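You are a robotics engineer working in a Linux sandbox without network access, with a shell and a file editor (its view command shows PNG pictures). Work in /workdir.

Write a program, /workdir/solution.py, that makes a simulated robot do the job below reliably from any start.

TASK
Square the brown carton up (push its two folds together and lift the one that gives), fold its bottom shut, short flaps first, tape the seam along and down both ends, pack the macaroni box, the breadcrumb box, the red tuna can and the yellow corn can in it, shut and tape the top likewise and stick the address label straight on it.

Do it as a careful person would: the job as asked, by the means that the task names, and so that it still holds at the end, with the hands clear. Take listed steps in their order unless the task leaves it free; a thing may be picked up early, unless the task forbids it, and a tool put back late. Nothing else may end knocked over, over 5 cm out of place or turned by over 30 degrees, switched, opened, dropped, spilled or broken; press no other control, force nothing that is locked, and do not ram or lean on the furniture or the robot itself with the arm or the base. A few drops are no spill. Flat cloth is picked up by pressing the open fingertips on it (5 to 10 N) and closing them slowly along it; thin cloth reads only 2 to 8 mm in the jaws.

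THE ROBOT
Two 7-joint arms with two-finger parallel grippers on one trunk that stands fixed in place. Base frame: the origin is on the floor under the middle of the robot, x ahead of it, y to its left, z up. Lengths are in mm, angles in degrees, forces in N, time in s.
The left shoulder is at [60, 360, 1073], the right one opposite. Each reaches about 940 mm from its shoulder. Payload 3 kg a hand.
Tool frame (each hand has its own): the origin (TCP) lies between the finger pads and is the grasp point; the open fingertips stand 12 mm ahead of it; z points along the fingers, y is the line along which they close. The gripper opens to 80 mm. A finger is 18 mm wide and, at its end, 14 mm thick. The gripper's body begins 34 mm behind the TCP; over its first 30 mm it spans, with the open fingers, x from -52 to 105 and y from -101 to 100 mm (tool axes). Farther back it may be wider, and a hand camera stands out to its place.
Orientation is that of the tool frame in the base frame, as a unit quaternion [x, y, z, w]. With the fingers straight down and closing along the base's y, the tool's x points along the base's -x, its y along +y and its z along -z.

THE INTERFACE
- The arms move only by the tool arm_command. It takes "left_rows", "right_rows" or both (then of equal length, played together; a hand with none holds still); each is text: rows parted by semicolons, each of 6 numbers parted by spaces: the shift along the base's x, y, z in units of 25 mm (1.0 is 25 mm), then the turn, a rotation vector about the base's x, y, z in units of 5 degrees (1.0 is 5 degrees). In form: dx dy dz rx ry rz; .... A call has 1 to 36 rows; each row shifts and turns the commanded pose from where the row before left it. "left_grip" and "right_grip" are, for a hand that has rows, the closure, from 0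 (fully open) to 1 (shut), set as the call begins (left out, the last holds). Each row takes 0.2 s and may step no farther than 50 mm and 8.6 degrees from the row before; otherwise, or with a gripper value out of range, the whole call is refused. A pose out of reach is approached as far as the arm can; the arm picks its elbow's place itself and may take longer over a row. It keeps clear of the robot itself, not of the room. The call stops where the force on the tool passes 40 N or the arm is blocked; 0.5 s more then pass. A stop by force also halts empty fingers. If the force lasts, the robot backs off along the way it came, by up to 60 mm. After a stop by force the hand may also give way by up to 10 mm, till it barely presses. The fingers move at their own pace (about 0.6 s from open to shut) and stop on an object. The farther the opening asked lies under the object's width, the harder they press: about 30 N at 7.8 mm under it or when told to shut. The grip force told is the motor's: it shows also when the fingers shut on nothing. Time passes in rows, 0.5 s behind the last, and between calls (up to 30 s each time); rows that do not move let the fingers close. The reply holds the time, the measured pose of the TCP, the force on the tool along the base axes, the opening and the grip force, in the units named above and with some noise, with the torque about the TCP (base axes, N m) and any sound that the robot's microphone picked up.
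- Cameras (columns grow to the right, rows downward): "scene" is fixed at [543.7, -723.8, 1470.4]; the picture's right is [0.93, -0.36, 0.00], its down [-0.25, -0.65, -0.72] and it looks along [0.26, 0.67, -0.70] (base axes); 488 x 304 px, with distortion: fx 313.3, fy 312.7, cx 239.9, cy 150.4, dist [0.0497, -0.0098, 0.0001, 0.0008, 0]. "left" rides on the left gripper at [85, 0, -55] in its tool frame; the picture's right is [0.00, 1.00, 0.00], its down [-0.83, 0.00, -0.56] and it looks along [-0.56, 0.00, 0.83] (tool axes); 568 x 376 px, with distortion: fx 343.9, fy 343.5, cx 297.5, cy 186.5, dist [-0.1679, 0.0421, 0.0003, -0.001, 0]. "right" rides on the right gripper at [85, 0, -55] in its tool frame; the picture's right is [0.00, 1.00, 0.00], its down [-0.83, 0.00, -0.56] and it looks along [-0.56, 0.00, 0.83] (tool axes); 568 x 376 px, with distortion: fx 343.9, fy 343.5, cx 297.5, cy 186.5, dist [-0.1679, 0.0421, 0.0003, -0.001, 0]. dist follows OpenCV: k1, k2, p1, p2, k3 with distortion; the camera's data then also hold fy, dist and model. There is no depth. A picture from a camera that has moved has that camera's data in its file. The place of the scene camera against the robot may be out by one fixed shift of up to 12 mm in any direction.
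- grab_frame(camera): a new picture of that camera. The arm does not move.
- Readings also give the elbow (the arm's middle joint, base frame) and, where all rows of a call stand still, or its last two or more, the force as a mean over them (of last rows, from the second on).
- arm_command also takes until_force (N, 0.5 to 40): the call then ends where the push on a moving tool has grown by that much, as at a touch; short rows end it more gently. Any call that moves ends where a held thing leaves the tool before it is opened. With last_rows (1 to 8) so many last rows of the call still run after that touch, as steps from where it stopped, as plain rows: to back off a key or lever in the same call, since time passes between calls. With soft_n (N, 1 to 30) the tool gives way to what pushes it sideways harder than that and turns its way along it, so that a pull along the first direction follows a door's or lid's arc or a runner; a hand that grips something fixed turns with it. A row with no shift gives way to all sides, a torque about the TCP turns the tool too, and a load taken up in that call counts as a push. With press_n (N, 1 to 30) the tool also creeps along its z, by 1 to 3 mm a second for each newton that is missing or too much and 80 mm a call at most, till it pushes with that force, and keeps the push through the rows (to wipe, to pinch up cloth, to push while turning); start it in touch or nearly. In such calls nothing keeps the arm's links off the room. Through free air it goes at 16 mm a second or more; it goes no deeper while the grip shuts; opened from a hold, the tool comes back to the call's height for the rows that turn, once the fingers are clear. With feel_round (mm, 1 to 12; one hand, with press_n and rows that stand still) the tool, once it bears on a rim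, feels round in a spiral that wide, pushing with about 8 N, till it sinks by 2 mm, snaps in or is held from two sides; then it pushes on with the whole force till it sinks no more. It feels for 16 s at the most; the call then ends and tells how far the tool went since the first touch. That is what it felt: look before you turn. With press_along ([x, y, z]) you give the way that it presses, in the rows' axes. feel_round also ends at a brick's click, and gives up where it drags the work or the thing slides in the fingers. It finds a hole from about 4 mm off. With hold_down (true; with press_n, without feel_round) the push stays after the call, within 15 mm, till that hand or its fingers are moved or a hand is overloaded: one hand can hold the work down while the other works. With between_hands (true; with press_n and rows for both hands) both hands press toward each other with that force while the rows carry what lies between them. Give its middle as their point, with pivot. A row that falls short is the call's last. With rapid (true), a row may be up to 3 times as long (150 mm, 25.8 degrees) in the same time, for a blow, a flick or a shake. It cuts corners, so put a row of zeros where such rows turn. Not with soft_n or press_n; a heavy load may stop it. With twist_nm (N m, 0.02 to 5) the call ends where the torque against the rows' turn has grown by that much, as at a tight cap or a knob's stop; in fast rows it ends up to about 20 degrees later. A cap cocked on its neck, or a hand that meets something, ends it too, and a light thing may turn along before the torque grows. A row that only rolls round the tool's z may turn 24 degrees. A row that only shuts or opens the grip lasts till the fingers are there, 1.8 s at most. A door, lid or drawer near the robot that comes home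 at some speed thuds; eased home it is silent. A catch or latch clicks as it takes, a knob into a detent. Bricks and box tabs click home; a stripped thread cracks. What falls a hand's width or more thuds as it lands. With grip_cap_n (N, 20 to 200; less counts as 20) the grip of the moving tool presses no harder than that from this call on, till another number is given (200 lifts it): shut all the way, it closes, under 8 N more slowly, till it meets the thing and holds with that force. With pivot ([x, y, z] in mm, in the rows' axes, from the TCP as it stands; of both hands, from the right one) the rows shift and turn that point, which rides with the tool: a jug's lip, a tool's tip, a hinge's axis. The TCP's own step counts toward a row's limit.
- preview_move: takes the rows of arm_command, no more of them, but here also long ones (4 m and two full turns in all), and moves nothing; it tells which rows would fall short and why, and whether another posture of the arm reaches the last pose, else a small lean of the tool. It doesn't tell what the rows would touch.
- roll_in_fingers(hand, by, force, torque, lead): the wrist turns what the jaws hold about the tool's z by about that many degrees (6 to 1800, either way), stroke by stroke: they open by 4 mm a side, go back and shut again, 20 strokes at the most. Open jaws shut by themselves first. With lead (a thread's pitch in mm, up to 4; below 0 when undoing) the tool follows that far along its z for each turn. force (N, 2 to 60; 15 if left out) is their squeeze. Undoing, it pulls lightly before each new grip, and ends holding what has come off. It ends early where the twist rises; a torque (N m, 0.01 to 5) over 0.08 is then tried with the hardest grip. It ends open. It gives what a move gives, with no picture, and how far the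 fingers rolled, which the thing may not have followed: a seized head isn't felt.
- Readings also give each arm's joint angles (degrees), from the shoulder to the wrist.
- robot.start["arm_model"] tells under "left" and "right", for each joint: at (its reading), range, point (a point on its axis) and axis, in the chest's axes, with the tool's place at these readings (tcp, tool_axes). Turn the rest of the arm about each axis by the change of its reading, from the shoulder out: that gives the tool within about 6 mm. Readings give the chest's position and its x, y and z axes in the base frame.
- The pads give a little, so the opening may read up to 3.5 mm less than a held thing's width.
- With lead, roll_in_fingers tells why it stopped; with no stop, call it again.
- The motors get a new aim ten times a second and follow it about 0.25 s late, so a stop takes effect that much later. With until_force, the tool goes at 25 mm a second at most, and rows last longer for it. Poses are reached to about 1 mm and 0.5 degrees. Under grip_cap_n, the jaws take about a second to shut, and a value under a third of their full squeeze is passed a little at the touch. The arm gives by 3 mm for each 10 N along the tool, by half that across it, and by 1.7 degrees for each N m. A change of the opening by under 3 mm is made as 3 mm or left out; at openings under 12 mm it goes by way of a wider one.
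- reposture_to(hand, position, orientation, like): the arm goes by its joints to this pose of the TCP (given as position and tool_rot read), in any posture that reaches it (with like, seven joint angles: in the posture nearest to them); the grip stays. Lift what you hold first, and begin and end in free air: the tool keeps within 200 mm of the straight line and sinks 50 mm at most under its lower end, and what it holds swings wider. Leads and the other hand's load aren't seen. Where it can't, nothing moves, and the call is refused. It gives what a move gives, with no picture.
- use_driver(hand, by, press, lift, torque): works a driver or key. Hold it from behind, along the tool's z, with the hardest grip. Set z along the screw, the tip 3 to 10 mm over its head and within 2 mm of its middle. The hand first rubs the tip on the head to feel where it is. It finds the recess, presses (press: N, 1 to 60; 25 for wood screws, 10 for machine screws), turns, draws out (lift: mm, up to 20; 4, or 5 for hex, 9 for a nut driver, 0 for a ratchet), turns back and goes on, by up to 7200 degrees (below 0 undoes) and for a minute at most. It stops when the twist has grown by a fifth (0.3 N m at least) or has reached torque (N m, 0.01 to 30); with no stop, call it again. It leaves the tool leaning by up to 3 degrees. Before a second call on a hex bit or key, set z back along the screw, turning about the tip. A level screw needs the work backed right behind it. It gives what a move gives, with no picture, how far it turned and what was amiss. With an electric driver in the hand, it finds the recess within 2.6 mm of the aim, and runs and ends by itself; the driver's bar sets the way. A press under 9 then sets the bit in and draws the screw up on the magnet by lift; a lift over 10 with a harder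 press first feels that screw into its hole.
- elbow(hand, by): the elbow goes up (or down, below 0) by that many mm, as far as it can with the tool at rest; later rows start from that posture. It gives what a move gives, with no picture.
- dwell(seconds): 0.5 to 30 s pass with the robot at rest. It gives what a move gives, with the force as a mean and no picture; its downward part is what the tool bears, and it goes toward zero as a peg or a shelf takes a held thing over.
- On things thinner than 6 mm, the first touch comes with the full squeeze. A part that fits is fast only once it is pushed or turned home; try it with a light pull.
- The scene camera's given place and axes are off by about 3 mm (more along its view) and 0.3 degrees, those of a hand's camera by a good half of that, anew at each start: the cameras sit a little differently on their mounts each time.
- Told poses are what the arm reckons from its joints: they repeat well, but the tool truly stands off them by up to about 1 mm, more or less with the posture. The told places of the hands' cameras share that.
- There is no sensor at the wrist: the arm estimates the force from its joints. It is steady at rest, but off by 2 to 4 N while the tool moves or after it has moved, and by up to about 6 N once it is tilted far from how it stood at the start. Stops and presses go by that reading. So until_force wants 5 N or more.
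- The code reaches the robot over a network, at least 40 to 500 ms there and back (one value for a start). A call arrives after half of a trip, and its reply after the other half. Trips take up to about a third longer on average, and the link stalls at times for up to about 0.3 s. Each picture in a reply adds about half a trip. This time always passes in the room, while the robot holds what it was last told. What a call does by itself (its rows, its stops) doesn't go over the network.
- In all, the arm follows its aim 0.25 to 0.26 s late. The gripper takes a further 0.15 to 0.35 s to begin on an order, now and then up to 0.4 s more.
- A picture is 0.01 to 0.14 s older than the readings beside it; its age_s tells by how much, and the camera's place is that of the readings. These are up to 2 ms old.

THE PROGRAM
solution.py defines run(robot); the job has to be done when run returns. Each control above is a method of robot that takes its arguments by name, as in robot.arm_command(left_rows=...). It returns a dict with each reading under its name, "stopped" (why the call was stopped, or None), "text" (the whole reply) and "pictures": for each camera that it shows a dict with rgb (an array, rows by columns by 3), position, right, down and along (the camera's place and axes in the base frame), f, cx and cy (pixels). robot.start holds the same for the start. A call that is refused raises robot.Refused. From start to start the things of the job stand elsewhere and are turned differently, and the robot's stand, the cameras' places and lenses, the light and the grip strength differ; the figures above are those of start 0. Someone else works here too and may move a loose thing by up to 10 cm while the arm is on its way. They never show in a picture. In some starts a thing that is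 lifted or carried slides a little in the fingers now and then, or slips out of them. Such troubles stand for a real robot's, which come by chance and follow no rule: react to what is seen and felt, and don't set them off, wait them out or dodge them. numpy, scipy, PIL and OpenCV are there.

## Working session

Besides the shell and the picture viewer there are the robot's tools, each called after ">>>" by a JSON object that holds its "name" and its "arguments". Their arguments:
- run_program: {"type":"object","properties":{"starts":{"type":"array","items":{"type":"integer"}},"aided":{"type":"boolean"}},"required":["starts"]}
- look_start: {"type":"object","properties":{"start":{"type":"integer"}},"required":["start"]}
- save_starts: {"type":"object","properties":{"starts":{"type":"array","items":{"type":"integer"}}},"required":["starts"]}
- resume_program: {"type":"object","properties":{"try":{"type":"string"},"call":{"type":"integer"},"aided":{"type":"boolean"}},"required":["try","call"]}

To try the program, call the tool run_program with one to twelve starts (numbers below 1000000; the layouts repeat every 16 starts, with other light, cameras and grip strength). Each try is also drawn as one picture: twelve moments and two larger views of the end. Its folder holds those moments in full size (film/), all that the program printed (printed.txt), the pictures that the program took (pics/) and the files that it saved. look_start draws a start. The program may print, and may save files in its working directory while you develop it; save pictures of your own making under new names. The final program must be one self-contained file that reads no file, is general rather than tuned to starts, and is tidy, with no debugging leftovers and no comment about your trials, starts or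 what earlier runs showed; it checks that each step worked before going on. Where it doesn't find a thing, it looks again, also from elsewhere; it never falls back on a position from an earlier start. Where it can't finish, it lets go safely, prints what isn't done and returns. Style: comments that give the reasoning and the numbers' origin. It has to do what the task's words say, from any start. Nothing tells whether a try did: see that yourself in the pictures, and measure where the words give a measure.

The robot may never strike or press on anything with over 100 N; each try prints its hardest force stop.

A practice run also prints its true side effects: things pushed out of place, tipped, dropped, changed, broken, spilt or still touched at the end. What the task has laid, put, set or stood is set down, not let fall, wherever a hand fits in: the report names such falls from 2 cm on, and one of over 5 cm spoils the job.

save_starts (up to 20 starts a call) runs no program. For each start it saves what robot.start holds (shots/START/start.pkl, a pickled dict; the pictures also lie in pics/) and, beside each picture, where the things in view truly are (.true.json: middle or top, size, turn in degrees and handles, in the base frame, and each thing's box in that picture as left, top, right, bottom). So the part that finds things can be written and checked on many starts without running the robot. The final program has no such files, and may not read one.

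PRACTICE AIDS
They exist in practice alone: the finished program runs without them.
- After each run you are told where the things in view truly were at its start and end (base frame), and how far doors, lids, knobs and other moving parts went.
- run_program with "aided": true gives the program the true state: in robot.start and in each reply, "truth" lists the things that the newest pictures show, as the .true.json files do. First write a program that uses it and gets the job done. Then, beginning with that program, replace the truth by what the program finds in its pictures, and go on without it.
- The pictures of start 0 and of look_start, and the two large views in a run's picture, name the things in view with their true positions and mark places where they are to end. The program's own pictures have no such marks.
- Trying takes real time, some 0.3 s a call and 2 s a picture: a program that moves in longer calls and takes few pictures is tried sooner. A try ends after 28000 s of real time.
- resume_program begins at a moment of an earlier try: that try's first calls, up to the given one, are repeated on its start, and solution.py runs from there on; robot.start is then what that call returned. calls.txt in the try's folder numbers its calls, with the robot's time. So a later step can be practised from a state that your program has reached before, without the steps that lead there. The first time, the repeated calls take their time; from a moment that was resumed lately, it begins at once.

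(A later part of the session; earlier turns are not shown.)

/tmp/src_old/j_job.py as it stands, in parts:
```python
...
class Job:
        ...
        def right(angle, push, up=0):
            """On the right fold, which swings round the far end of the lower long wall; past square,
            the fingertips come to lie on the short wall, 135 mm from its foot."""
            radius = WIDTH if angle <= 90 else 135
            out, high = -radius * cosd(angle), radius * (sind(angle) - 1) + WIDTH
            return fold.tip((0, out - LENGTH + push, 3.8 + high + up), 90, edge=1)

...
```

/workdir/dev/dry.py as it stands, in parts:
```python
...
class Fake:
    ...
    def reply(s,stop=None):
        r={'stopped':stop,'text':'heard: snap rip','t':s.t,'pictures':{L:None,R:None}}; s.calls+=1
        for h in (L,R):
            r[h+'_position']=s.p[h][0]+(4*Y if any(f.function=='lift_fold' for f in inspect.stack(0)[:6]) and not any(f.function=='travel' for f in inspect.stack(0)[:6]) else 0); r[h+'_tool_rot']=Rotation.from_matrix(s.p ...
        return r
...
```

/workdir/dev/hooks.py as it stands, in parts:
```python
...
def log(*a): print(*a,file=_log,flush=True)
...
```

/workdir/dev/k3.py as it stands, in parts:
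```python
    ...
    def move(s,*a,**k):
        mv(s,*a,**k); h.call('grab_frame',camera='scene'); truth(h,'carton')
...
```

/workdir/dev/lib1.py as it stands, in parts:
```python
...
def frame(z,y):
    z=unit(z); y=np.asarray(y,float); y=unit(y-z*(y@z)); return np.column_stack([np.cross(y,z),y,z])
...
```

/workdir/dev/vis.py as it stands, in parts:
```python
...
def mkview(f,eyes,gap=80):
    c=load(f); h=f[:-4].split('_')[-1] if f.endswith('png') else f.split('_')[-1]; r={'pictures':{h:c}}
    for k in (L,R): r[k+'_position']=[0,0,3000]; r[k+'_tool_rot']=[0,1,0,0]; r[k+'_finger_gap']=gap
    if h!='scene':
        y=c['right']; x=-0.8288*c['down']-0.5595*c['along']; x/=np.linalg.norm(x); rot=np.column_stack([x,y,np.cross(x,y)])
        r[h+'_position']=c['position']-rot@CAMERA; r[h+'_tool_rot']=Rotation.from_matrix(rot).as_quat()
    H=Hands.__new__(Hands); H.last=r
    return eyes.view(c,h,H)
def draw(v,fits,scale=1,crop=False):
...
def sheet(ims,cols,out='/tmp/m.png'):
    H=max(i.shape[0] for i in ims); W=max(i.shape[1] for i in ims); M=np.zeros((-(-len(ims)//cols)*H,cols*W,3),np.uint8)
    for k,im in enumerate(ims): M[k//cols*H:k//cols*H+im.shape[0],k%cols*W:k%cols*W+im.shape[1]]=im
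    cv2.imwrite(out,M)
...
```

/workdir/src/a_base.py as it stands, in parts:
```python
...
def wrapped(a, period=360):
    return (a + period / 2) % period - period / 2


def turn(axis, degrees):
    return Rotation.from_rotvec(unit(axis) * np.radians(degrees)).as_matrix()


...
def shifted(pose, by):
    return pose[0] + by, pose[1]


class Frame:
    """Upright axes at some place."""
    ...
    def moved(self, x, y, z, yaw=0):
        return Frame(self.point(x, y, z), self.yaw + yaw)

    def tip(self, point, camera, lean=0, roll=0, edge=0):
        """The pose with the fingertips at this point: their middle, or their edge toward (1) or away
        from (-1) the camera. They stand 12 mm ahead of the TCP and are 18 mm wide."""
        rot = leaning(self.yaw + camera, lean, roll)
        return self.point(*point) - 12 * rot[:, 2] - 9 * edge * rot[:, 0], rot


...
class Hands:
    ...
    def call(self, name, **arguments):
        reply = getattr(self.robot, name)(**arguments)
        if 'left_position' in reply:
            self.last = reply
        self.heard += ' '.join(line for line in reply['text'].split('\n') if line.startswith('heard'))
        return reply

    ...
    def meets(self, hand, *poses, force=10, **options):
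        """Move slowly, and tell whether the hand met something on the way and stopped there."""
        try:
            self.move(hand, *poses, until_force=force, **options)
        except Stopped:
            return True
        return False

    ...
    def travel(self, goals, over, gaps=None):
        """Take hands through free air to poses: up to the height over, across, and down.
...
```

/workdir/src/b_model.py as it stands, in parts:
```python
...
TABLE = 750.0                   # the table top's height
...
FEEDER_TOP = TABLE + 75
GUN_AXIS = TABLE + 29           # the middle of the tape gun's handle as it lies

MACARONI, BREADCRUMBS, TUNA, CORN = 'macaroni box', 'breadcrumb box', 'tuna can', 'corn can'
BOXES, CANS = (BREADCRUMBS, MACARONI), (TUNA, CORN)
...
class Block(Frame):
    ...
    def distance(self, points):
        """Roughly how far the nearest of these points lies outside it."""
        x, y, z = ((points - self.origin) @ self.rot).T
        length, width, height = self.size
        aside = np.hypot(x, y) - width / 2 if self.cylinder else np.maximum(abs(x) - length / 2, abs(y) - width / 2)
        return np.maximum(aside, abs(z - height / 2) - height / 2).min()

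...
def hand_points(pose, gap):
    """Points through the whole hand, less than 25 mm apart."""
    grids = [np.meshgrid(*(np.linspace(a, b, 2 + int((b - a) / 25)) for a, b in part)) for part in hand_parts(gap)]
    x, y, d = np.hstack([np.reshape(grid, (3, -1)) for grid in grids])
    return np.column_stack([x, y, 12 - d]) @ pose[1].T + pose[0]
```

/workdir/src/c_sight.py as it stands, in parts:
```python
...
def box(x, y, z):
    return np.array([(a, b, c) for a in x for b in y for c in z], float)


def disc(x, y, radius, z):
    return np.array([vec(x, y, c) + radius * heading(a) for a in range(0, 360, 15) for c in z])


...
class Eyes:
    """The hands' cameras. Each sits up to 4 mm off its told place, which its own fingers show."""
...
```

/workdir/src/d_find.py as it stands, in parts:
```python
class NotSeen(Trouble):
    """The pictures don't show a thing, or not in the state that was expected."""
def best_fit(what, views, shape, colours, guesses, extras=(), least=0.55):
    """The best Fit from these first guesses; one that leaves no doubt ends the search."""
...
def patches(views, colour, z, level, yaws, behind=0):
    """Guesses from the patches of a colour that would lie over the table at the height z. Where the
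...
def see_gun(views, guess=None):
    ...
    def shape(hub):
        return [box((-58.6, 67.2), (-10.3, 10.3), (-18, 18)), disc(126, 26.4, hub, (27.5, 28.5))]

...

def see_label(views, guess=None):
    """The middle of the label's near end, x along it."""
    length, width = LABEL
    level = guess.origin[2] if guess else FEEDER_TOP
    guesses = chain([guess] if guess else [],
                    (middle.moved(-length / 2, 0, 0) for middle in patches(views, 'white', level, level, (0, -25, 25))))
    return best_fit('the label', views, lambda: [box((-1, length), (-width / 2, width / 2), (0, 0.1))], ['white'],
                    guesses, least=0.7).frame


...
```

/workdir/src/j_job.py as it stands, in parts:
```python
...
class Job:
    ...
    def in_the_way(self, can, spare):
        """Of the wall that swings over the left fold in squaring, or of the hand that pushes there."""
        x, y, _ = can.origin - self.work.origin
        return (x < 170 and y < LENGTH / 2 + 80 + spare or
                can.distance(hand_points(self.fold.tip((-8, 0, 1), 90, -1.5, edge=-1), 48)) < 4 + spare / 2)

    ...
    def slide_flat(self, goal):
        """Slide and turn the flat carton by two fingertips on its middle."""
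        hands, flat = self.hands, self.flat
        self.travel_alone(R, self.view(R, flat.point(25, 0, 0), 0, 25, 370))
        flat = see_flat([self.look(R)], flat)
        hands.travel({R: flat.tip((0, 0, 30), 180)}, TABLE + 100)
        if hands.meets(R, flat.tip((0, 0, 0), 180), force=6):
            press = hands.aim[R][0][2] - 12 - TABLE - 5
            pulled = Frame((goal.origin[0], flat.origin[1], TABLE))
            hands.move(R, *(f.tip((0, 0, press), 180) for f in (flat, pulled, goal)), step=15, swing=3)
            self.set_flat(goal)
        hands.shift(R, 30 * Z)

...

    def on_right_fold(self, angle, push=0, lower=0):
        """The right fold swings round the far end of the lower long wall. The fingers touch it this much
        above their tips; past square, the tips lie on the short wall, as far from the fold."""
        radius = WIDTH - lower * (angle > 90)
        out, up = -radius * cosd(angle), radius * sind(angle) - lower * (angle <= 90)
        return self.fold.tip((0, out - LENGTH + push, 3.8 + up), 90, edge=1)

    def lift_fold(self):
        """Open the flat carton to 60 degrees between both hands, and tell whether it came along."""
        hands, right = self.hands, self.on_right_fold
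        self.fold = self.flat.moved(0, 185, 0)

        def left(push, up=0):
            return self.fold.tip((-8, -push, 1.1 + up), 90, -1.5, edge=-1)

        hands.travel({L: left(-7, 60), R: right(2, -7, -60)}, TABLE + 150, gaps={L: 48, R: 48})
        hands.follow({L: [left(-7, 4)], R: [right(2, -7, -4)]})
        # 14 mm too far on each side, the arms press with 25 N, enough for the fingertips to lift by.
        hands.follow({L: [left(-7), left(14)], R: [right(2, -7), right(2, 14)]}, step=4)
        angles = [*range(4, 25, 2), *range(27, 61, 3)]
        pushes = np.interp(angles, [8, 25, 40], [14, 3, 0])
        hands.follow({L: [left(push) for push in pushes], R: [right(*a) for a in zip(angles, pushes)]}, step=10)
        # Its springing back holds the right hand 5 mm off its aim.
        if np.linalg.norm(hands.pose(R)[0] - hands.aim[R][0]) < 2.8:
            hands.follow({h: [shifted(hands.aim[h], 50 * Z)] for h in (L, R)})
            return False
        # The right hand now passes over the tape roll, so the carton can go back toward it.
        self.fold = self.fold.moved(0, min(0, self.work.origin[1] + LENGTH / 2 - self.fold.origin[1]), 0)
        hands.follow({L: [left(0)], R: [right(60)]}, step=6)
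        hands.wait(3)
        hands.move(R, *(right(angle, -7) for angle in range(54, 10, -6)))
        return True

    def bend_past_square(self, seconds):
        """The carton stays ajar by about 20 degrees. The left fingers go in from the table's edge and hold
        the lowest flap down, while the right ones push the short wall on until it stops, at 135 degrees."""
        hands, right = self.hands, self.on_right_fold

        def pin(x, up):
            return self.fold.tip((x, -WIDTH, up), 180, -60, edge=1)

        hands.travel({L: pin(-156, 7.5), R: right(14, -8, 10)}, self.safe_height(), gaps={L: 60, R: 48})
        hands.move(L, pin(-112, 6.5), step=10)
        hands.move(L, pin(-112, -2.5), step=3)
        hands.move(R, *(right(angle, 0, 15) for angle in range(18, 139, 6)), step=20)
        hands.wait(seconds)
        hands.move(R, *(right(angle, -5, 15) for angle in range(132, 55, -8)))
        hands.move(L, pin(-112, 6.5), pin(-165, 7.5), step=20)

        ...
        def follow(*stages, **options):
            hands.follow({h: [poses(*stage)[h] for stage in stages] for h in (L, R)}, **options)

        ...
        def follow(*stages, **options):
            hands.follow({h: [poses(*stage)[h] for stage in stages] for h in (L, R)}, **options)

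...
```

```bash
cd /workdir && python3 - <<'EOF'
p='src/j_job.py'; s=open(p).read()
def rep(old,new):
    global s
    assert s.count(old)==1,old
    s=s.replace(old,new)
rep('''        hands.move(R, *(right(angle, 0, 15) for angle in range(18, 139, 6)), step=20)
''','''        hands.move(R, *(right(angle, 0, 15) for angle in [*range(18, 127, 6), 130, 132, 134, 136]), step=20)
''')
rep('''        def left(push, up=0):
            return self.fold.tip((-8, -push, 1.1 + up), 90, -1.5, edge=-1)

        hands.travel({L: left(-7, 60), R: right(2, -7, -60)}, TABLE + 150, gaps={L: 48, R: 48})
        hands.follow({L: [left(-7, 4)], R: [right(2, -7, -4)]})
        # 14 mm too far on each side, the arms press with 25 N, enough for the fingertips to lift by.
        hands.follow({L: [left(-7), left(14)], R: [right(2, -7), right(2, 14)]}, step=4)
''','''        def left(push):
            return self.on_left_fold(push, low)

        def give_up():
            hands.follow({h: [shifted(hands.aim[h], 50 * Z)] for h in (L, R)})
            return False

        # The left fold is so thin that the fingertips have to pass a mm over the table, so they feel for it.
        hands.travel({L: self.on_left_fold(-7, 50), R: right(2, -7, -50)}, TABLE + 150, gaps={L: 48, R: 48})
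        hands.meets(L, self.on_left_fold(-7, -8), force=8)
        low = hands.aim[L][0][2] - self.on_left_fold(-7, 0)[0][2] + 1
        if low > 5 or hands.meets(R, right(2, -7)):
            return give_up()
        # 14 mm too far on each side, the arms press with 25 N, enough for the fingertips to lift by.
        hands.follow({L: [left(-7), left(14)], R: [right(2, -7), right(2, 14)]}, step=4)
''')
rep('''            hands.follow({h: [shifted(hands.aim[h], 50 * Z)] for h in (L, R)})
            return False
        # The right hand now''','''            return give_up()
        # The right hand now''')
rep('''    def on_right_fold(self''','''    def on_left_fold(self, push, up):
        return self.fold.tip((-8, -push, up), 90, -1.5, edge=-1)

    def on_right_fold(self''')
rep("can.distance(hand_points(self.fold.tip((-8, 0, 1), 90, -1.5, edge=-1), 48)) < 4 + spare / 2)",
    "can.distance(hand_points(self.on_left_fold(-12, 1), 48)) < 4 + spare / 2)")
rep('''        """Slide and turn the flat carton by two fingertips on its middle."""''',
'''        """Slide and turn the flat carton by two fingertips on its middle. It only turns with them while it
        slides, so it makes a detour toward the robot."""''')
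rep("pulled = Frame((goal.origin[0], flat.origin[1], TABLE))",
    "pulled = Frame((goal.origin[0] - min(5 * abs(flat.yaw), 40), flat.origin[1], TABLE), 0.4 * flat.yaw)")
open(p,'w').write(s)
EOF
cat dev/dry.py | head -60; time python3 dev/dry.py 2>&1 | tail -40 | cut -c1-220
```

```text
"""kinematic dry run of the job over layouts: reach and clearance"""
import inspect,sys,glob,json,pickle,os
os.chdir('/workdir')
src=''.join(open(f).read()+'\n' for f in sorted(glob.glob('src/[a-y]*.py')))
exec(src)
OFF=src[:src.index('# How the goods are held')].count('\n')
np.set_printoptions(precision=0,suppress=True,linewidth=200)
from scipy.spatial import cKDTree
TN={MACARONI:'macaroni box',BREADCRUMBS:'breadcrumb box',TUNA:'red tuna can',CORN:'yellow corn can'}
EDGE=[255,91,250,335,36,150,235,70,320,200,135,235,55,175,195,135]
def layout(s):
    if os.path.exists('dev/layouts.json'): return json.load(open('dev/layouts.json'))[str(s)]
    T={}
    for f in glob.glob(f'shots/{s}/pics/*.true.json'):
        d=json.load(open(f)); d=d if isinstance(d,list) else d.get('things',d)
        for t in d: T[t['name']]=t
    T.setdefault('brown carton',{'centre':[723,{4:-322,9:-215,14:-218}.get(s,0),752],'yaw':-90})
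    y=T['brown carton']['centre'][1]
    T.setdefault('address label',{'centre':[848,y+270,825],'yaw':-90})
    T.setdefault('red tape gun',{'handles':[[658,y-405,779]],'yaw':10})
    return T
class Fake:
    Refused=type('Refused',(Exception,),{})
    def __init__(s,start):
        s.start=start; s.arms={h:Arm(start,h) for h in (L,R)}; s.q={h:s.arms[h].at.copy() for h in (L,R)}
        s.p={h:(np.array(start[h+'_position']),Rotation.from_quat(start[h+'_tool_rot']).as_matrix()) for h in (L,R)}
        s.g={L:80,R:80}; s.t=0; s.notes={}; s.job=None; s.held=None; s.calls=0; s.pics=0
    def note(s,k,v,extra=''):
        f=sys._getframe(); names=[]
        while f:
            if 'self' in f.f_locals and isinstance(f.f_locals['self'],Job) and not f.f_code.co_name.startswith('<'): names.append('%s:%d'%(f.f_code.co_name,f.f_lineno-OFF))
            f=f.f_back
        k=(names[-1].split(':')[0]+'/'+names[0] if names else '',k)
        if k not in s.notes or v<s.notes[k][0]: s.notes[k]=(v,extra)
    def reply(s,stop=None):
        r={'stopped':stop,'text':'heard: snap rip','t':s.t,'pictures':{L:None,R:None}}; s.calls+=1
        for h in (L,R):
            r[h+'_position']=s.p[h][0]+(4*Y if any(f.function=='lift_fold' for f in inspect.stack(0)[:6]) and not any(f.function=='travel' for f in inspect.stack(0)[:6]) else 0); r[h+'_tool_rot']=Rotation.from_matrix(s.p[h][1]).as_quat(); r[h+'_finger_gap']=s.g[h]; r[h+'_joint angles']=s.q[h]; r[h+'_contact_force']=[0,0,0]
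        return r
    def grab_frame(s,camera): s.pics+=1; return s.reply()
    def reposture_to(s,hand,position,orientation,like): s.q[hand]=np.array(like); s.t+=3; return s.reply()
    def dwell(s,seconds): s.t+=seconds; return s.reply()
    def arm_command(s,**k):
        rows={h:[np.array(r.split(),float) for r in k[h+'_rows'].split(';')] for h in (L,R) if h+'_rows' in k}
        s.t+=0.9
        for h in rows:
            if h+'_grip' in k:
                s.g[h]=80*(1-k[h+'_grip'])
                if s.held and s.hh==h:
                    t=W[s.held]; p0,r0=s.at; dr=s.p[h][1]@r0.T; o=s.p[h][0]+dr@(t.origin-p0)
                    W[s.held]=t.at(Frame(o,azimuth(dr@t.rot[:,0]))); s.held=None
                if s.g[h]==0:
                    s.g[h]=3
                    for n,t in W.items():
                        if np.linalg.norm(t.point(0,0,t.size[2])-s.p[h][0])<32 and s.p[h][0][2]-12<t.origin[2]+t.size[2]: s.g[h]=t.size[1]; s.held=n; s.hh=h; s.at=s.p[h]
                    if s.job.gun and np.linalg.norm(s.job.gun.point(GUN_GRIP,0,0)-s.p[h][0])<20: s.g[h]=22
        for i in range(len(next(iter(rows.values())))):
            s.t+=max(0.2,max(np.linalg.norm(rows[h][i][:3]) for h in rows)) if 'until_force' in k else 0.2
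            for h in rows:
                r=rows[h][i]; assert np.linalg.norm(r[:3])<=2 and np.linalg.norm(r[3:])*5<=8.6
     make_room/shift_goods:247 left near tuna can -6 [721.  63. 782.]
     make_room/pick:205 right near macaroni box 4 [ 913. -216.  779.]
     tape/take_gun:677 right near tape roll 3 [ 713. -570.  819.]
     tape/take_gun:678 right near tape roll 3 [ 713. -570.  779.]
     tape/gun_to_home:697 right near tape roll 3 [ 713. -570.  779.]
     tape/gun_to_home:699 right near tape roll 3 [ 713. -570.  816.]
layout 11  t814 313 58 cpu7 work [ 668. -125.] slide [-55.   2.] y0 ; shif brea >[ 828. -270.]; shif maca >[ 828. -270.]
     tape/take_gun:677 right near tape roll 3 [ 713. -520.  819.]
     tape/take_gun:678 right near tape roll 3 [ 713. -520.  779.]
     tape/gun_to_home:697 right near tape roll 3 [ 713. -520.  779.]
     tape/gun_to_home:699 right near tape roll 3 [ 713. -520.  816.]
layout 12  t872 343 65 cpu9 work [ 668. -175.] shif tuna >[586.  23.]; slide [-65.  27.] y19 {'brea': 3}; pull brea >[ 864. -364.]; shif brea >[ 828. -320.]; pull maca >[ 864. -192.]; shif maca >[ 828. -320.]
     make_room/shift_goods:247 left near corn can 3 [586.  23. 782.]
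     tape/take_gun:677 right near tape roll 3 [ 713. -696.  819.]
     tape/take_gun:678 right near tape roll 3 [ 713. -696.  779.]
     tape/gun_to_home:697 right near tape roll 3 [ 713. -696.  779.]
     tape/gun_to_home:699 right near tape roll 3 [ 713. -696.  816.]
layout 13  t864 343 65 cpu9 work [ 668. -175.] shif corn >[586. 113.]; slide [-57.  41.] y-5 {'tape': 0}; pull brea >[ 848. -275.]; shif brea >[ 828. -320.]; pull maca >[ 854. -114.]; shif maca >[ 828. -320.]
     make_room/slide_goods:296 right near breadcrumb box 2 [ 854. -274.  788.]
     square_up/lift_fold:440 left near tuna can -2 [660. -17. 754.]
     square_up/lift_fold:445 left near tuna can -2 [660. -35. 755.]
     square_up/lift_fold:448 left near tuna can -2 [660. -38. 755.]
     square_up/lift_fold:454 left near tuna can -2 [660. -35. 755.]
     tape/take_gun:677 right near tape roll 3 [ 707. -540.  819.]
     tape/take_gun:678 right near tape roll 3 [ 707. -540.  779.]
     tape/gun_to_home:697 right near tape roll 3 [ 707. -540.  779.]
     tape/gun_to_home:699 right near tape roll 3 [ 707. -540.  816.]
layout 14  t849 334 63 cpu8 work [ 668. -175.] shif corn >[691.  63.]; slide [-55.   2.] y0 ; shif brea >[ 828. -320.]; pull maca >[ 835. -194.]; shif maca >[ 828. -320.]
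     make_room/shift_goods:247 right near breadcrumb box 2 [ 829. -323.  779.]
     tape/take_gun:677 right near tape roll 3 [ 713. -613.  819.]
     tape/take_gun:678 right near tape roll 3 [ 713. -613.  779.]
     tape/gun_to_home:697 right near tape roll 3 [ 713. -613.  779.]
     tape/gun_to_home:699 right near tape roll 3 [ 713. -613.  816.]
     pack_corn/pick:205 left near feeder 4 [691.  64. 792.]
layout 15  t877 343 65 cpu9 work [ 668. -175.] shif tuna >[646.  63.]; slide [-24.   0.] y-15 ; pull brea >[ 849. -284.]; shif brea >[ 828. -320.]; pull maca >[ 849. -145.]; shif maca >[ 828. -320.]
     tape/take_gun:677 right near tape roll 3 [ 713. -643.  819.]
     tape/take_gun:678 right near tape roll 3 [ 713. -643.  779.]
     tape/gun_to_home:697 right near tape roll 3 [ 713. -643.  779.]
     tape/gun_to_home:699 right near tape roll 3 [ 713. -643.  816.]
     pack_corn/pick:205 left near feeder 4 [736.  48. 792.]
real	2m18.268s
user	2m15.548s
sys	0m0.374s
```

```bash
cd /workdir && cat > dev/d <<'EOF'
#!/bin/bash
# parallel dry run, terse
cd /workdir
for i in ${@:-0 1 2 3 4 5 6 7 8 9 10 11 12 13 14 15}; do echo $i; done | xargs -P 8 -I{} sh -c 'python3 dev/dry.py {} > /tmp/dry_{}.txt 2>&1'
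for i in ${@:-0 1 2 3 4 5 6 7 8 9 10 11 12 13 14 15}; do grep -v "near tape roll 3\|near [a-z ]* [1-9] " /tmp/dry_$i.txt | sed 's/ cpu[0-9]*//; s/\.\]/]/g; s/\. / /g; s/  */ /g' | cut -c1-${W:-170}; done
EOF
chmod +x dev/d; nproc; sed -i 's/        return r$/        return r/' dev/dry.py; sed -n '60,80p' dev/dry.py | cut -c1-200
```

```text
2
                r=rows[h][i]; assert np.linalg.norm(r[:3])<=2 and np.linalg.norm(r[3:])*5<=8.6
                s.p[h]=(s.p[h][0]+r[:3]*25,Rotation.from_rotvec(np.radians(r[3:]*5)).as_matrix()@s.p[h][1])
                q=s.q[h].copy(); q[2]+=0.15*(10-q[2]); q[0]+=0.1*(-SIDE[h]*azimuth(s.p[h][0]-SHOULDER[h])-q[0])
                s.q[h],e=s.arms[h].solve(*s.p[h],q)
                if e>1: s.note('IK '+h,-e,'%s q%s'%(s.p[h][0],s.q[h]))
                P=hand_points(s.p[h],s.g[h])
                for n,t in s.job.things.items():
                    if n in('carton','flat') or n.startswith('flaps') or (n in SIZES and s.g[h]==t.size[1] and n==s.held): continue
                    if np.linalg.norm(t.point(0,0,t.size[2])-s.p[h][0])<(60 if n in SIZES else 110) and (n in SIZES or (n,h) in (('gun',R),('feeder',L)) and s.step in('tape the bottom','tape the top',
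                    if n in('gun','tape roll') and s.g[h]==22: continue
                    d=t.distance(P)
                    if d<4: s.note('%s near %s'%(h,n),d,'%s'%s.p[h][0])
            if np.linalg.norm(s.p[L][0]-s.p[R][0])<300:
                d=cKDTree(hand_points(s.p[L],s.g[L])).query(hand_points(s.p[R],s.g[R]))[0].min()
                if d<20 and s.step not in ('shut the bottom','shut the top','stick the label on') or d<3: s.note('hands',d,'%s %s'%(s.p[L][0],s.p[R][0]))
        if k.get('until_force')==6: s.p[R]=(s.p[R][0]+Z*12,s.p[R][1]); return s.reply('touch')
        return s.reply()

def one(s,move=None,verbose=True):
    """move: (name, phase 0 room/1 pack, azimuth, length)"""
    global W,see_table,see_flat,see_goods,see_gun,see_label,see_carton,see_tube,shows_tape,area_inside
```

```bash
cd /workdir && python3 - <<'EOF'
p='dev/dry.py'; s=open(p).read()
s=s.replace("""        return s.reply()

def one""","""        if k.get('until_force')==8: s.p[L]=(s.p[L][0]+Z*8,s.p[L][1]); return s.reply('touch')
        return s.reply()

def one""")
s=s.replace("                P=hand_points(s.p[h],s.g[h])","                P=hand_points(s.p[h],s.g[h])+(8*Z if k.get('until_force')==8 else 0)")
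open(p,'w').write(s)
EOF
sed -i 's/-P 8/-P 2/' dev/d; dev/d
```

```text
layout 0 t846 334 63 work [ 668 -132] shif corn >[586 113]; slide [-47 2] y-2 ; pull brea >[ 854 -339]; shif brea >[ 828 -277]; shif maca >[ 828 -277]
 make_room/slide_goods:296 right near breadcrumb box -1 [ 860 -338 788]
layout 1 t868 347 66 work [ 668 -175] shif tuna >[676 59]; shif corn >[586 59]; slide [-55 5] y0 ; pull brea >[ 846 -394]; shif brea >[ 828 -320]; shif maca >[ 828 -320]
layout 2 t802 312 58 work [ 668 -138] slide [-41 0] y16 {'maca': 1}; shif brea >[ 828 -283]; shif maca >[ 828 -283]
layout 3 t858 338 64 work [668 -25] slide [-55 2] y0 ; pull brea >[ 865 -211]; pull brea >[ 840 -236]; shif brea >[ 828 -170]; pull maca >[860 -19]; shif maca >[ 828 -170
 make_room/slide_goods:296 left near macaroni box -11 [868 -18 794]
layout 4 t855 339 64 work [ 668 -194] shif tuna >[676 4]; shif corn >[586 4]; slide [-55 52] y0 ; shif brea >[ 828 -349]; shif maca >[ 828 -349]
 tape/roll:714 IK right -4 [ 378 -194 977] q[ 65 -34 -73 170 90 53 -63]
layout 5 t869 343 65 work [ 668 -175] shif tuna >[721 68]; slide [-55 2] y0 ; pull brea >[ 874 -292]; shif brea >[ 828 -320]; pull maca >[ 873 -156]; shif maca >[ 828 -32
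 make_room/slide_goods:296 right near macaroni box -6 [ 879 -154 794]
layout 6 t835 323 60 work [ 668 -128] slide [-15 0] y17 ; shif brea >[ 828 -273]; pull maca >[ 863 -148]; shif maca >[ 828 -273]
layout 7 t870 348 66 work [ 668 -175] shif corn >[586 38]; shif tuna >[676 38]; slide [-64 44] y-2 {'tape': 0}; shif brea >[ 828 -320]; pull maca >[ 861 -189]; shif maca 
layout 8 t861 341 64 work [668 -48] shif tuna >[601 188]; shif corn >[586 278]; slide [-33 2] y-4 ; shif brea >[ 828 -193]; shif maca >[ 828 -193]
layout 9 t866 347 66 work [ 668 -175] shif corn >[586 68]; shif tuna >[721 68]; slide [-55 37] y0 {'brea': 2}; shif brea >[ 828 -320]; pull maca >[ 852 -188]; shif maca >
 make_room/shift_goods:247 left near corn can -3 [586 68 784]
 make_room/shift_goods:247 right near breadcrumb box -7 [ 829 -321 780]
layout 10 t875 349 66 work [ 668 -175] shif tuna >[721 63]; shif corn >[586 63]; slide [-55 2] y0 ; shif brea >[ 828 -320]; pull maca >[ 855 -117]; shif maca >[ 828 -320]
 make_room/shift_goods:247 left near tuna can -6 [721 63 782]
layout 11 t813 313 58 work [ 668 -125] slide [-55 2] y0 ; shif brea >[ 828 -270]; shif maca >[ 828 -270]
layout 12 t872 343 65 work [ 668 -175] shif tuna >[586 23]; slide [-65 27] y19 {'brea': 3}; pull brea >[ 864 -364]; shif brea >[ 828 -320]; pull maca >[ 864 -192]; shif m
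layout 13 t864 343 65 work [ 668 -175] shif corn >[586 113]; slide [-57 41] y-5 {'tape': 0}; pull brea >[ 848 -275]; shif brea >[ 828 -320]; pull maca >[ 854 -114]; shif 
layout 14 t848 334 63 work [ 668 -175] shif corn >[691 63]; slide [-55 2] y0 ; shif brea >[ 828 -320]; pull maca >[ 835 -194]; shif maca >[ 828 -320]
layout 15 t877 343 65 work [ 668 -175] shif tuna >[646 63]; slide [-24 0] y-15 ; pull brea >[ 849 -284]; shif brea >[ 828 -320]; pull maca >[ 849 -145]; shif maca >[ 828 
```

```bash
cd /workdir && grep -n "gun\|STEP\|MARK" runs/063_start107/log.txt | sed -e 's/ T [-0-9. ]*g/ g/; s/ q [-0-9 ]*//' -e 's/TRUTH.*\(red tape gun[^;]*\).*/TRUTH \1/' | awk '/STEP 6/{f=1} f' | cut -c1-190 | head -44; ls runs/063_start107/pics | tail -8
```

```text
202:STEP 6 tape the bottom
209:   TRUTH red tape gun [747, -496, 779] y10 t0
210:SEE gun  [ 658.  -529.9  779. ] y10.0 [36.2] q0.99/1.00/191 ERR [-0.   0.1  0. ] -0.0
211:#108 t281 r take_gun:1447 e1.2/0.3 712.4 -521.1 818.7 F -1.8 -0.3 0.8 g60.0
212:#109 t283 r take_gun:1448 e0.2/0.3 712.9 -520.3 779.1 F -1.1 -1.1 1.5 g60.0
213:#110 t285 r take_gun:1448 e0.6/0.3 713.0 -520.5 778.5 F -1.8 -1.2 0.2 g22.0
214:#111 t286 r take_gun:1449 e1.4/0.3 712.9 -521.0 812.9 F -1.8 -0.3 -3.1 g22.0
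215:#112 t287 r gun_to_ca:1462 e1.3/0.3 712.6 -482.6 813.9 F -2.0 -0.2 -3.6 g22.0
216:#113 t292 r gun_to_ca:1463 e1.1/0.3 830.2 -128.4 1154.5 F -3.9 0.1 -1.8 g22.0
221:#118 t304 l run_gun:1497 e1.5/0.6 656.2 -71.3 961.1 F -3.2 -1.0 -0.1 g80.0
222:#119 t306 l run_gun:1499 e9.4/0.3 657.1 -72.2 941.2 F -4.3 0.0 14.7 g80.0
226:#123 t328 r gun_to_ho:1466 e119.4/0.4 712.6 -480.6 933.4 F -0.9 -0.5 0.6 g0.0heard: thud | stopped in row 19 (right hand): the held thing left the tool; the commanded pose is now the mea
230:SEE gun  [ 709.2 -651.1  779. ] y46.4 [38.1] q0.86/0.97/110 
233:   TRUTH red tape gun [754, -574, 789] y38 t9
234:SEE gun  [ 696.5 -636.5  779. ] y37.9 [35.] q0.74/0.88/190 ERR [  4.5   8.5 -22. ] -0.1
237:   TRUTH red tape gun [754, -574, 789] y38 t9
238:SEE gun  NOT did not see the tape gun
242:SEE gun  [ 709.4 -651.3  779. ] y46.1 [38.2] q0.86/0.98/110 
245:   TRUTH red tape gun [754, -574, 789] y38 t9
246:SEE gun  [ 693.8 -638.   779. ] y37.2 [32.2] q0.76/1.00/185 ERR [  1.8   7.  -22. ] -0.8
249:   TRUTH red tape gun [754, -574, 789] y38 t9
250:SEE gun  NOT did not see the tape gun
254:SEE gun  [ 709.5 -651.4  779. ] y46.0 [38.] q0.85/0.97/110 
270:MARK s7 call 145 real 456
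271:STEP 7 stand it upright
296:MARK s8 call 157 real 483
297:STEP 8 open its top wide
313:MARK s9 call 165 real 499
314:STEP 9 pack the macaroni box
325:   TRUTH red tape gun [754, -574, 789] y38 t9
346:MARK s10 call 187 real 540
347:STEP 10 pack the breadcrumb box
358:   TRUTH red tape gun [754, -574, 789] y38 t9
368:   TRUTH red tape gun [754, -574, 789] y38 t9
373:   TRUTH red tape gun [754, -574, 789] y38 t9
375:   TRUTH red tape gun [754, -574, 789] y38 t9
380:   TRUTH red tape gun [754, -574, 789] y38 t9
396:MARK s11 call 216 real 594
397:STEP 11 pack the tuna can
424:MARK s12 call 233 real 622
425:STEP 12 pack the corn can
436:   TRUTH red tape gun [754, -574, 789] y38 t9
452:MARK s13 call 250 real 651
453:STEP 13 shut the top
338_right.json
338_right.png
339_left.json
339_left.png
340_right.json
340_right.png
341_scene.json
341_scene.png
```

```bash
cd /workdir && cat dev/mont.py; ls runs/063_start107/pics | grep png | sed -n '38,48p' | tr '\n' ' '; grep -n "pic right" runs/063_start107/log.txt | sed -n '20,30p' | tr '\n' ' '
```

```text
#!/usr/bin/env python3
"""mont.py out cols scale files... (file may have :x0,y0,x1,y1 crop and :r rotate180)"""
import sys,cv2,numpy as np,os
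out=sys.argv[1]; cols=int(sys.argv[2]); sc=float(sys.argv[3]); ims=[]
for a in sys.argv[4:]:
    parts=a.split(':'); im=cv2.imread(parts[0])
    for p in parts[1:]:
        if p=='r': im=im[::-1,::-1].copy()
        else:
            x0,y0,x1,y1=map(int,p.split(',')); im=im[y0:y1,x0:x1]
    im=cv2.resize(im,None,fx=sc,fy=sc,interpolation=cv2.INTER_CUBIC if sc>1 else cv2.INTER_AREA)
    cv2.putText(im,os.path.basename(parts[0])[:-4],(3,14),0,0.5,(0,255,255),1)
    ims.append(im)
H=max(i.shape[0] for i in ims); W=max(i.shape[1] for i in ims)
rows=(len(ims)+cols-1)//cols
M=np.zeros((rows*H,cols*W,3),np.uint8)
for k,im in enumerate(ims): M[k//cols*H:k//cols*H+im.shape[0],k%cols*W:k%cols*W+im.shape[1]]=im
cv2.imwrite(out,M)
194_left.png 195_right.png 202_left.png 203_right.png 206_right.png 224_right.png 226_left.png 227_right.png 229_right.png 237_right.png 239_left.png 248:#135 pic right 252:#137 pic right 260:#141 pic right 265:#143 pic right 268:#145 pic right 302:#160 pic right 319:#168 pic right 324:#170 pic right 344:#187 pic right 352:#190 pic right 357:#192 pic right 
```

```bash
cd /workdir && cat > dev/pn <<'EOF'
#!/bin/bash
# pn RUNDIR call... : picture files for these logged calls
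d=$(ls -d /workdir/runs/$1* | head -1); shift
for c in "$@"; do i=$(grep " pic " $d/log.txt | grep -n "^#$c " | cut -d: -f1); ls $d/pics/*.png | grep -v "/000_" | sed -n "${i}p"; done
EOF
chmod +x dev/pn; sed -n '227,240p' runs/063_start107/log.txt | grep " pic "; python3 dev/mont.py /tmp/m.png 3 0.8 $(dev/pn 063_start107 125 127 129)
```

```text
#125 pic right
#127 pic right
#129 pic right
#131 pic right
```

View /tmp/m.png

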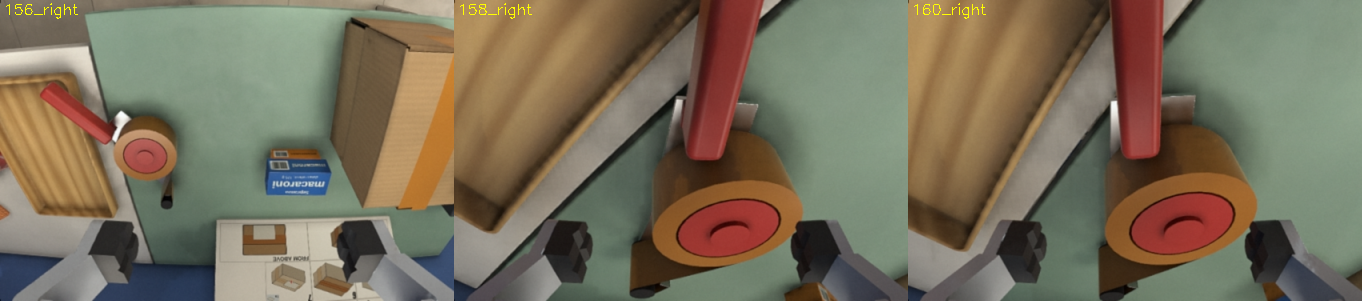

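```bash
cd /workdir && ls runs | tail -32 | tr '\n' ' '; grep "TRUTH" runs/062_start1/log.txt | sed -e 's/TRUTH.*\(red tape gun[^;]*\).*/\1/' | tail -2; ls runs/062_start1/pics/*.png | tail -8; python3 dev/mont.py /tmp/m.png 2 1.2 $(ls runs/062_start1/pics/*right.png | tail -3) $(ls runs/062_start1/pics/*scene.png | tail -1)
```

```text
056_start10 057_start21 058_start21 059_start21 060_start1 060_start10 060_start11 060_start14 060_start16 060_start21 060_start22 060_start5 061_start1 062_start1 063_start100 063_start101 063_start102 063_start103 063_start104 063_start105 063_start106 063_start107 063_start108 063_start109 063_start110 063_start111 064_start102 065_start102 066_start102 067_start102 068_start102 069_start105    TRUTH address label [848, -5, 825] y-90 t0; back W 92@[659, -99, 802]; back b 90; back t 87; breadcrumb box [657, -172, 770] y-92 t0; brown carton [659, -253, 802] y178 t90; front b 90; front t 87; left b 90; left t 90; macaroni box [735, -168, 777] y-93 t0; red tuna can [655, -201, 806] y172 t0; right W 88@[547, -172, 802]; right t 90; yellow corn can [659, -138, 808] y-48 t0
   red tape gun [722, -462, 777] y29 t176
runs/062_start1/pics/353_right.png
runs/062_start1/pics/355_right.png
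runs/062_start1/pics/363_right.png
runs/062_start1/pics/365_right.png
runs/062_start1/pics/368_right.png
runs/062_start1/pics/369_left.png
runs/062_start1/pics/370_right.png
runs/062_start1/pics/371_scene.png
```

View /tmp/m.png

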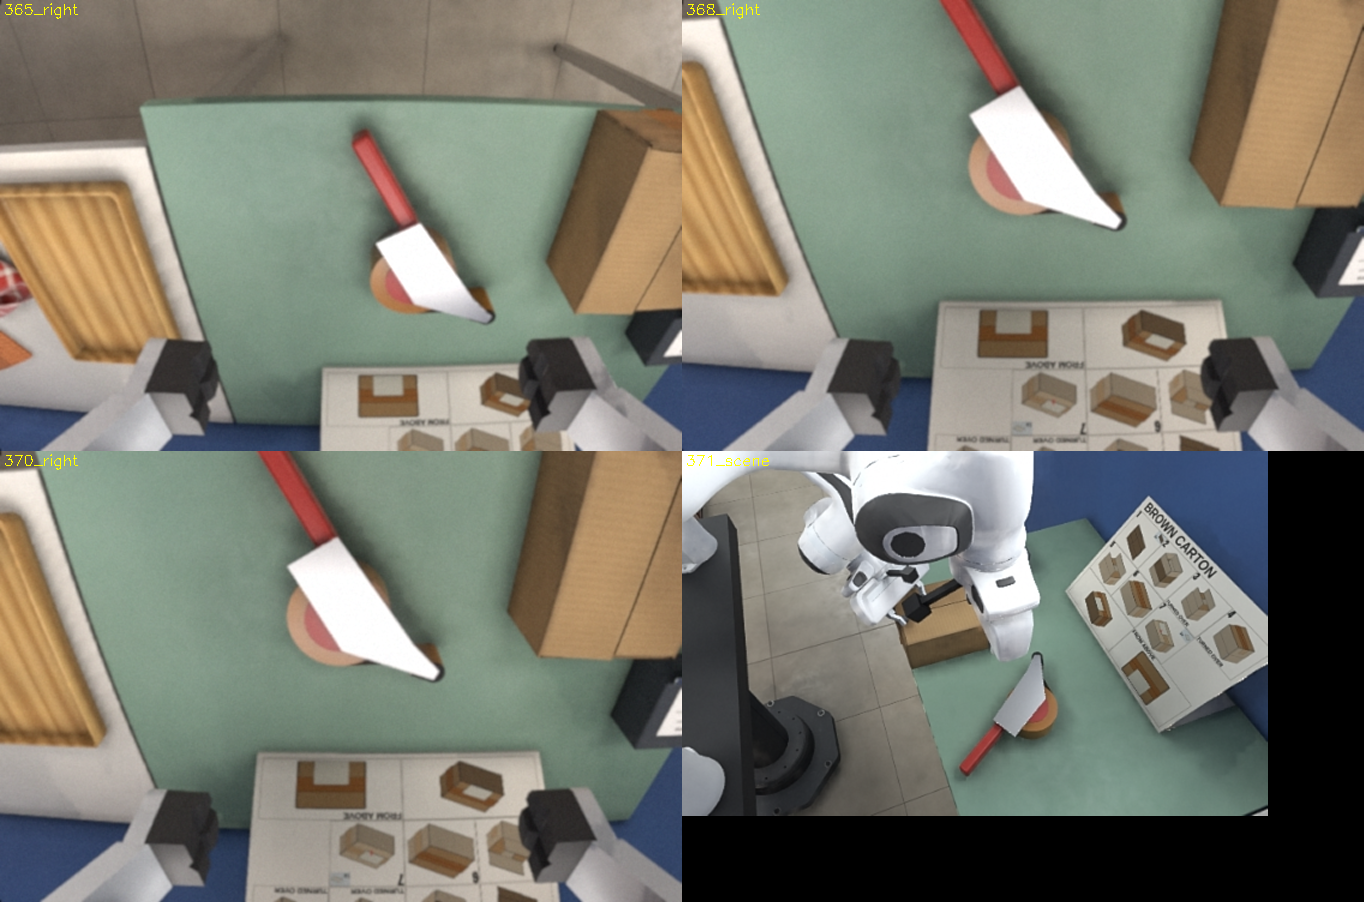

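```bash
cd /workdir && sed -n 1,60p dev/vis.py | cut -c1-220; cat runs/062_start1/pics/368_right.json | cut -c1-600; ls runs/062_start1/pics | tail -12 | tr '\n' ' '
```

```text
import sys,glob,json,pickle,os,time
os.chdir('/workdir'); sys.path.insert(0,'dev')
exec(''.join(open(f).read()+'\n' for f in sorted(glob.glob('src/[a-y]*.py'))))
from cam import load
np.set_printoptions(precision=1,suppress=True,linewidth=200)
def mkview(f,eyes,gap=80):
    c=load(f); h=f[:-4].split('_')[-1] if f.endswith('png') else f.split('_')[-1]; r={'pictures':{h:c}}
    for k in (L,R): r[k+'_position']=[0,0,3000]; r[k+'_tool_rot']=[0,1,0,0]; r[k+'_finger_gap']=gap
    if h!='scene':
        y=c['right']; x=-0.8288*c['down']-0.5595*c['along']; x/=np.linalg.norm(x); rot=np.column_stack([x,y,np.cross(x,y)])
        r[h+'_position']=c['position']-rot@CAMERA; r[h+'_tool_rot']=Rotation.from_matrix(rot).as_quat()
    H=Hands.__new__(Hands); H.last=r
    return eyes.view(c,h,H)
def draw(v,fits,scale=1,crop=False):
    im=np.ascontiguousarray(np.uint8(v.rgb[:,:,::-1])); im[v.open==0]=im[v.open==0]//2+[60,0,60]
    im=cv2.resize(im,None,fx=scale,fy=scale,interpolation=cv2.INTER_CUBIC); allp=[]
    for f in fits:
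        w,p,n=v.silhouette(f.parts(f.values))
        if not len(p): continue
        e,ok,fl=v.edges(f.colours,p,n,2); allp.append(p)
        for q,o in zip(p,ok): cv2.circle(im,tuple(int(t) for t in (q+0.5)*scale),1,(255,255,0) if o else (0,0,255),-1)
    return im
def sheet(ims,cols,out='/tmp/m.png'):
    H=max(i.shape[0] for i in ims); W=max(i.shape[1] for i in ims); M=np.zeros((-(-len(ims)//cols)*H,cols*W,3),np.uint8)
    for k,im in enumerate(ims): M[k//cols*H:k//cols*H+im.shape[0],k%cols*W:k%cols*W+im.shape[1]]=im
    cv2.imwrite(out,M)
def shot(s):
    T={}
    for f in glob.glob(f'shots/{s}/pics/*.true.json'):
        d=json.load(open(f)); d=d if isinstance(d,list) else d.get('things',d)
        for t in d: T[t['name']]=t
    e=Eyes(); return [mkview(f'shots/{s}/pics/000_{h}.png',e) for h in (L,R)],T
{"position": [564.9, -429.2, 1183.9], "right": [0.0006, 1.0, -0.0007], "down": [0.8237, -0.0001, 0.567], "along": [0.567, -0.001, -0.8237], "f": 343.9, "cx": 297.5, "cy": 186.5, "fy": 343.5, "dist": [-0.1679, 0.0421, 0.0003, -0.001, 0], "model": "radial", "age_s": 0.027}
363_right.json 363_right.png 365_right.json 365_right.png 368_right.json 368_right.png 369_left.json 369_left.png 370_right.json 370_right.png 371_scene.json 371_scene.png 
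```

```bash
cd /workdir && python3 - <<'EOF'
p='src/d_find.py'; s=open(p).read()
new='''def see_fallen_gun(views):
    """The tape gun however it lies: its handle's middle, with the gun's pitch and its roll about the handle.
    The red handle is found first; then the whole outline tells which way round the rest lies."""
    plate = np.array([(x, y, z) for x, y in ((48, -15), (48, 32), (150, 32), (240, -27), (240, -42)) for z in (-29, -27)])
    parts = [box(*HANDLE), disc(126, 26, 55, (-24, 24)), disc(236, -34, 12, (-25, 25)), plate]

    def posed(parts):
        return lambda rise, pitch, roll: [part @ (turn(Y, pitch) @ turn(X, roll)).T + rise * Z for part in parts]

    if len(views) < 2:
        raise NotSeen('one picture does not show how high the tape gun lies')
    guesses = patches(views, 'red', GUN_AXIS + 20, GUN_AXIS, range(0, 180, 30))
    handle = best_fit('the tape gun', views, posed([box((-58, 58), (-13, 13), (-13, 13))]), ['red'], guesses,
                      [(10, 20), (0, 10), (0, 20)]).frame
    fit = max((Fit(views, posed(parts), ['red', 'not table'], handle.moved(0, 0, 0, yaw), [(10, 20), (0, 10), (roll, 10)])
               for yaw in (0, 180) for roll in (0, 90, 180, -90)), key=lambda fit: fit.edged * fit.filled)
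    if fit.edged * fit.filled < 0.4:
        raise NotSeen('did not see how the tape gun lies')
    gun = fit.frame.moved(0, 0, fit.extras[0])
    gun.pitch, gun.roll = fit.extras[1], wrapped(fit.extras[2])
    return gun


def see_label('''
s=s.replace('def see_label(',new,1)
s=s.replace("box((-58.6, 67.2), (-10.3, 10.3), (-18, 18))","box(*HANDLE)")
open(p,'w').write(s)
p='src/b_model.py'; s=open(p).read()
s=s.replace("GUN_AXIS = TABLE + 29           # the middle of the tape gun's handle as it lies\n","GUN_AXIS = TABLE + 29           # the middle of the tape gun's handle as it lies\nHANDLE = (-58.6, 67.2), (-10.3, 10.3), (-18, 18)        # its extent from there, x toward the roll\n")
open(p,'w').write(s)
EOF
cat > /tmp/t1.py <<'EOF'
exec(open('/workdir/dev/vis.py').read().split("if __name__")[0].split("def shot")[0])
_F=Fit; ALL=[]
class Fit(_F):
    def __init__(s,*a,**k): super().__init__(*a,**k); ALL.append(s)
ims=[]
for d,ns in (('062_start1',(363,365)),('062_start1',(363,365,368)),('063_start107',(156,162)),('063_start107',(156,158))):
    e=Eyes(); V=[mkview('runs/%s/pics/%d_right.png'%(d,n),e) for n in ns]; ALL.clear(); t=time.time()
    try: g=see_fallen_gun(V); print(d,ns,g.origin,'%.1f %.1f %.1f'%(g.yaw,g.pitch,g.roll),len(ALL),'%.1fs'%(time.time()-t))
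    except NotSeen as x: print(x)
    print('  ',' '.join('%.2f/%.2f'%(f.edged,f.filled) for f in ALL[-9:]))
    b=max(ALL[-8:],key=lambda f:f.edged*f.filled); ims.append(draw(V[-1],[b]))
sheet(ims,2)
EOF
ls runs/063_start107/pics/1[56]*png | tr '\n' ' '; python3 /tmp/t1.py
```

```text
runs/063_start107/pics/156_right.png runs/063_start107/pics/158_right.png runs/063_start107/pics/160_right.png runs/063_start107/pics/162_right.png runs/063_start107/pics/164_right.png runs/063_start107/pics/167_right.png runs/063_start107/pics/169_right.png 062_start1 (363, 365) [ 634.9 -490.   772.6] 28.7 -1.6 174.6 9 0.5s
   0.96/0.99 0.28/0.59 0.54/0.85 0.88/1.00 0.38/0.73 0.36/0.67 0.29/0.65 0.36/0.74 0.33/0.67
062_start1 (363, 365, 368) [ 634.1 -488.7  777.2] 28.4 -0.2 175.3 9 0.6s
   0.94/0.99 0.26/0.53 0.43/0.77 0.89/1.00 0.36/0.66 0.45/0.71 0.34/0.65 0.47/0.80 0.38/0.73
063_start107 (156, 162) [ 698.4 -643.   777.8] 36.7 2.7 -4.7 9 0.8s
   0.94/0.99 0.51/1.00 0.24/0.80 0.33/0.70 0.40/0.80 0.06/0.56 0.33/0.73 0.39/1.00 0.30/0.90
did not see how the tape gun lies
   0.07/0.21 0.13/0.56 0.32/0.62 0.17/0.61 0.25/0.58 0.17/0.78 0.15/0.79 0.22/0.67 0.07/0.71
```

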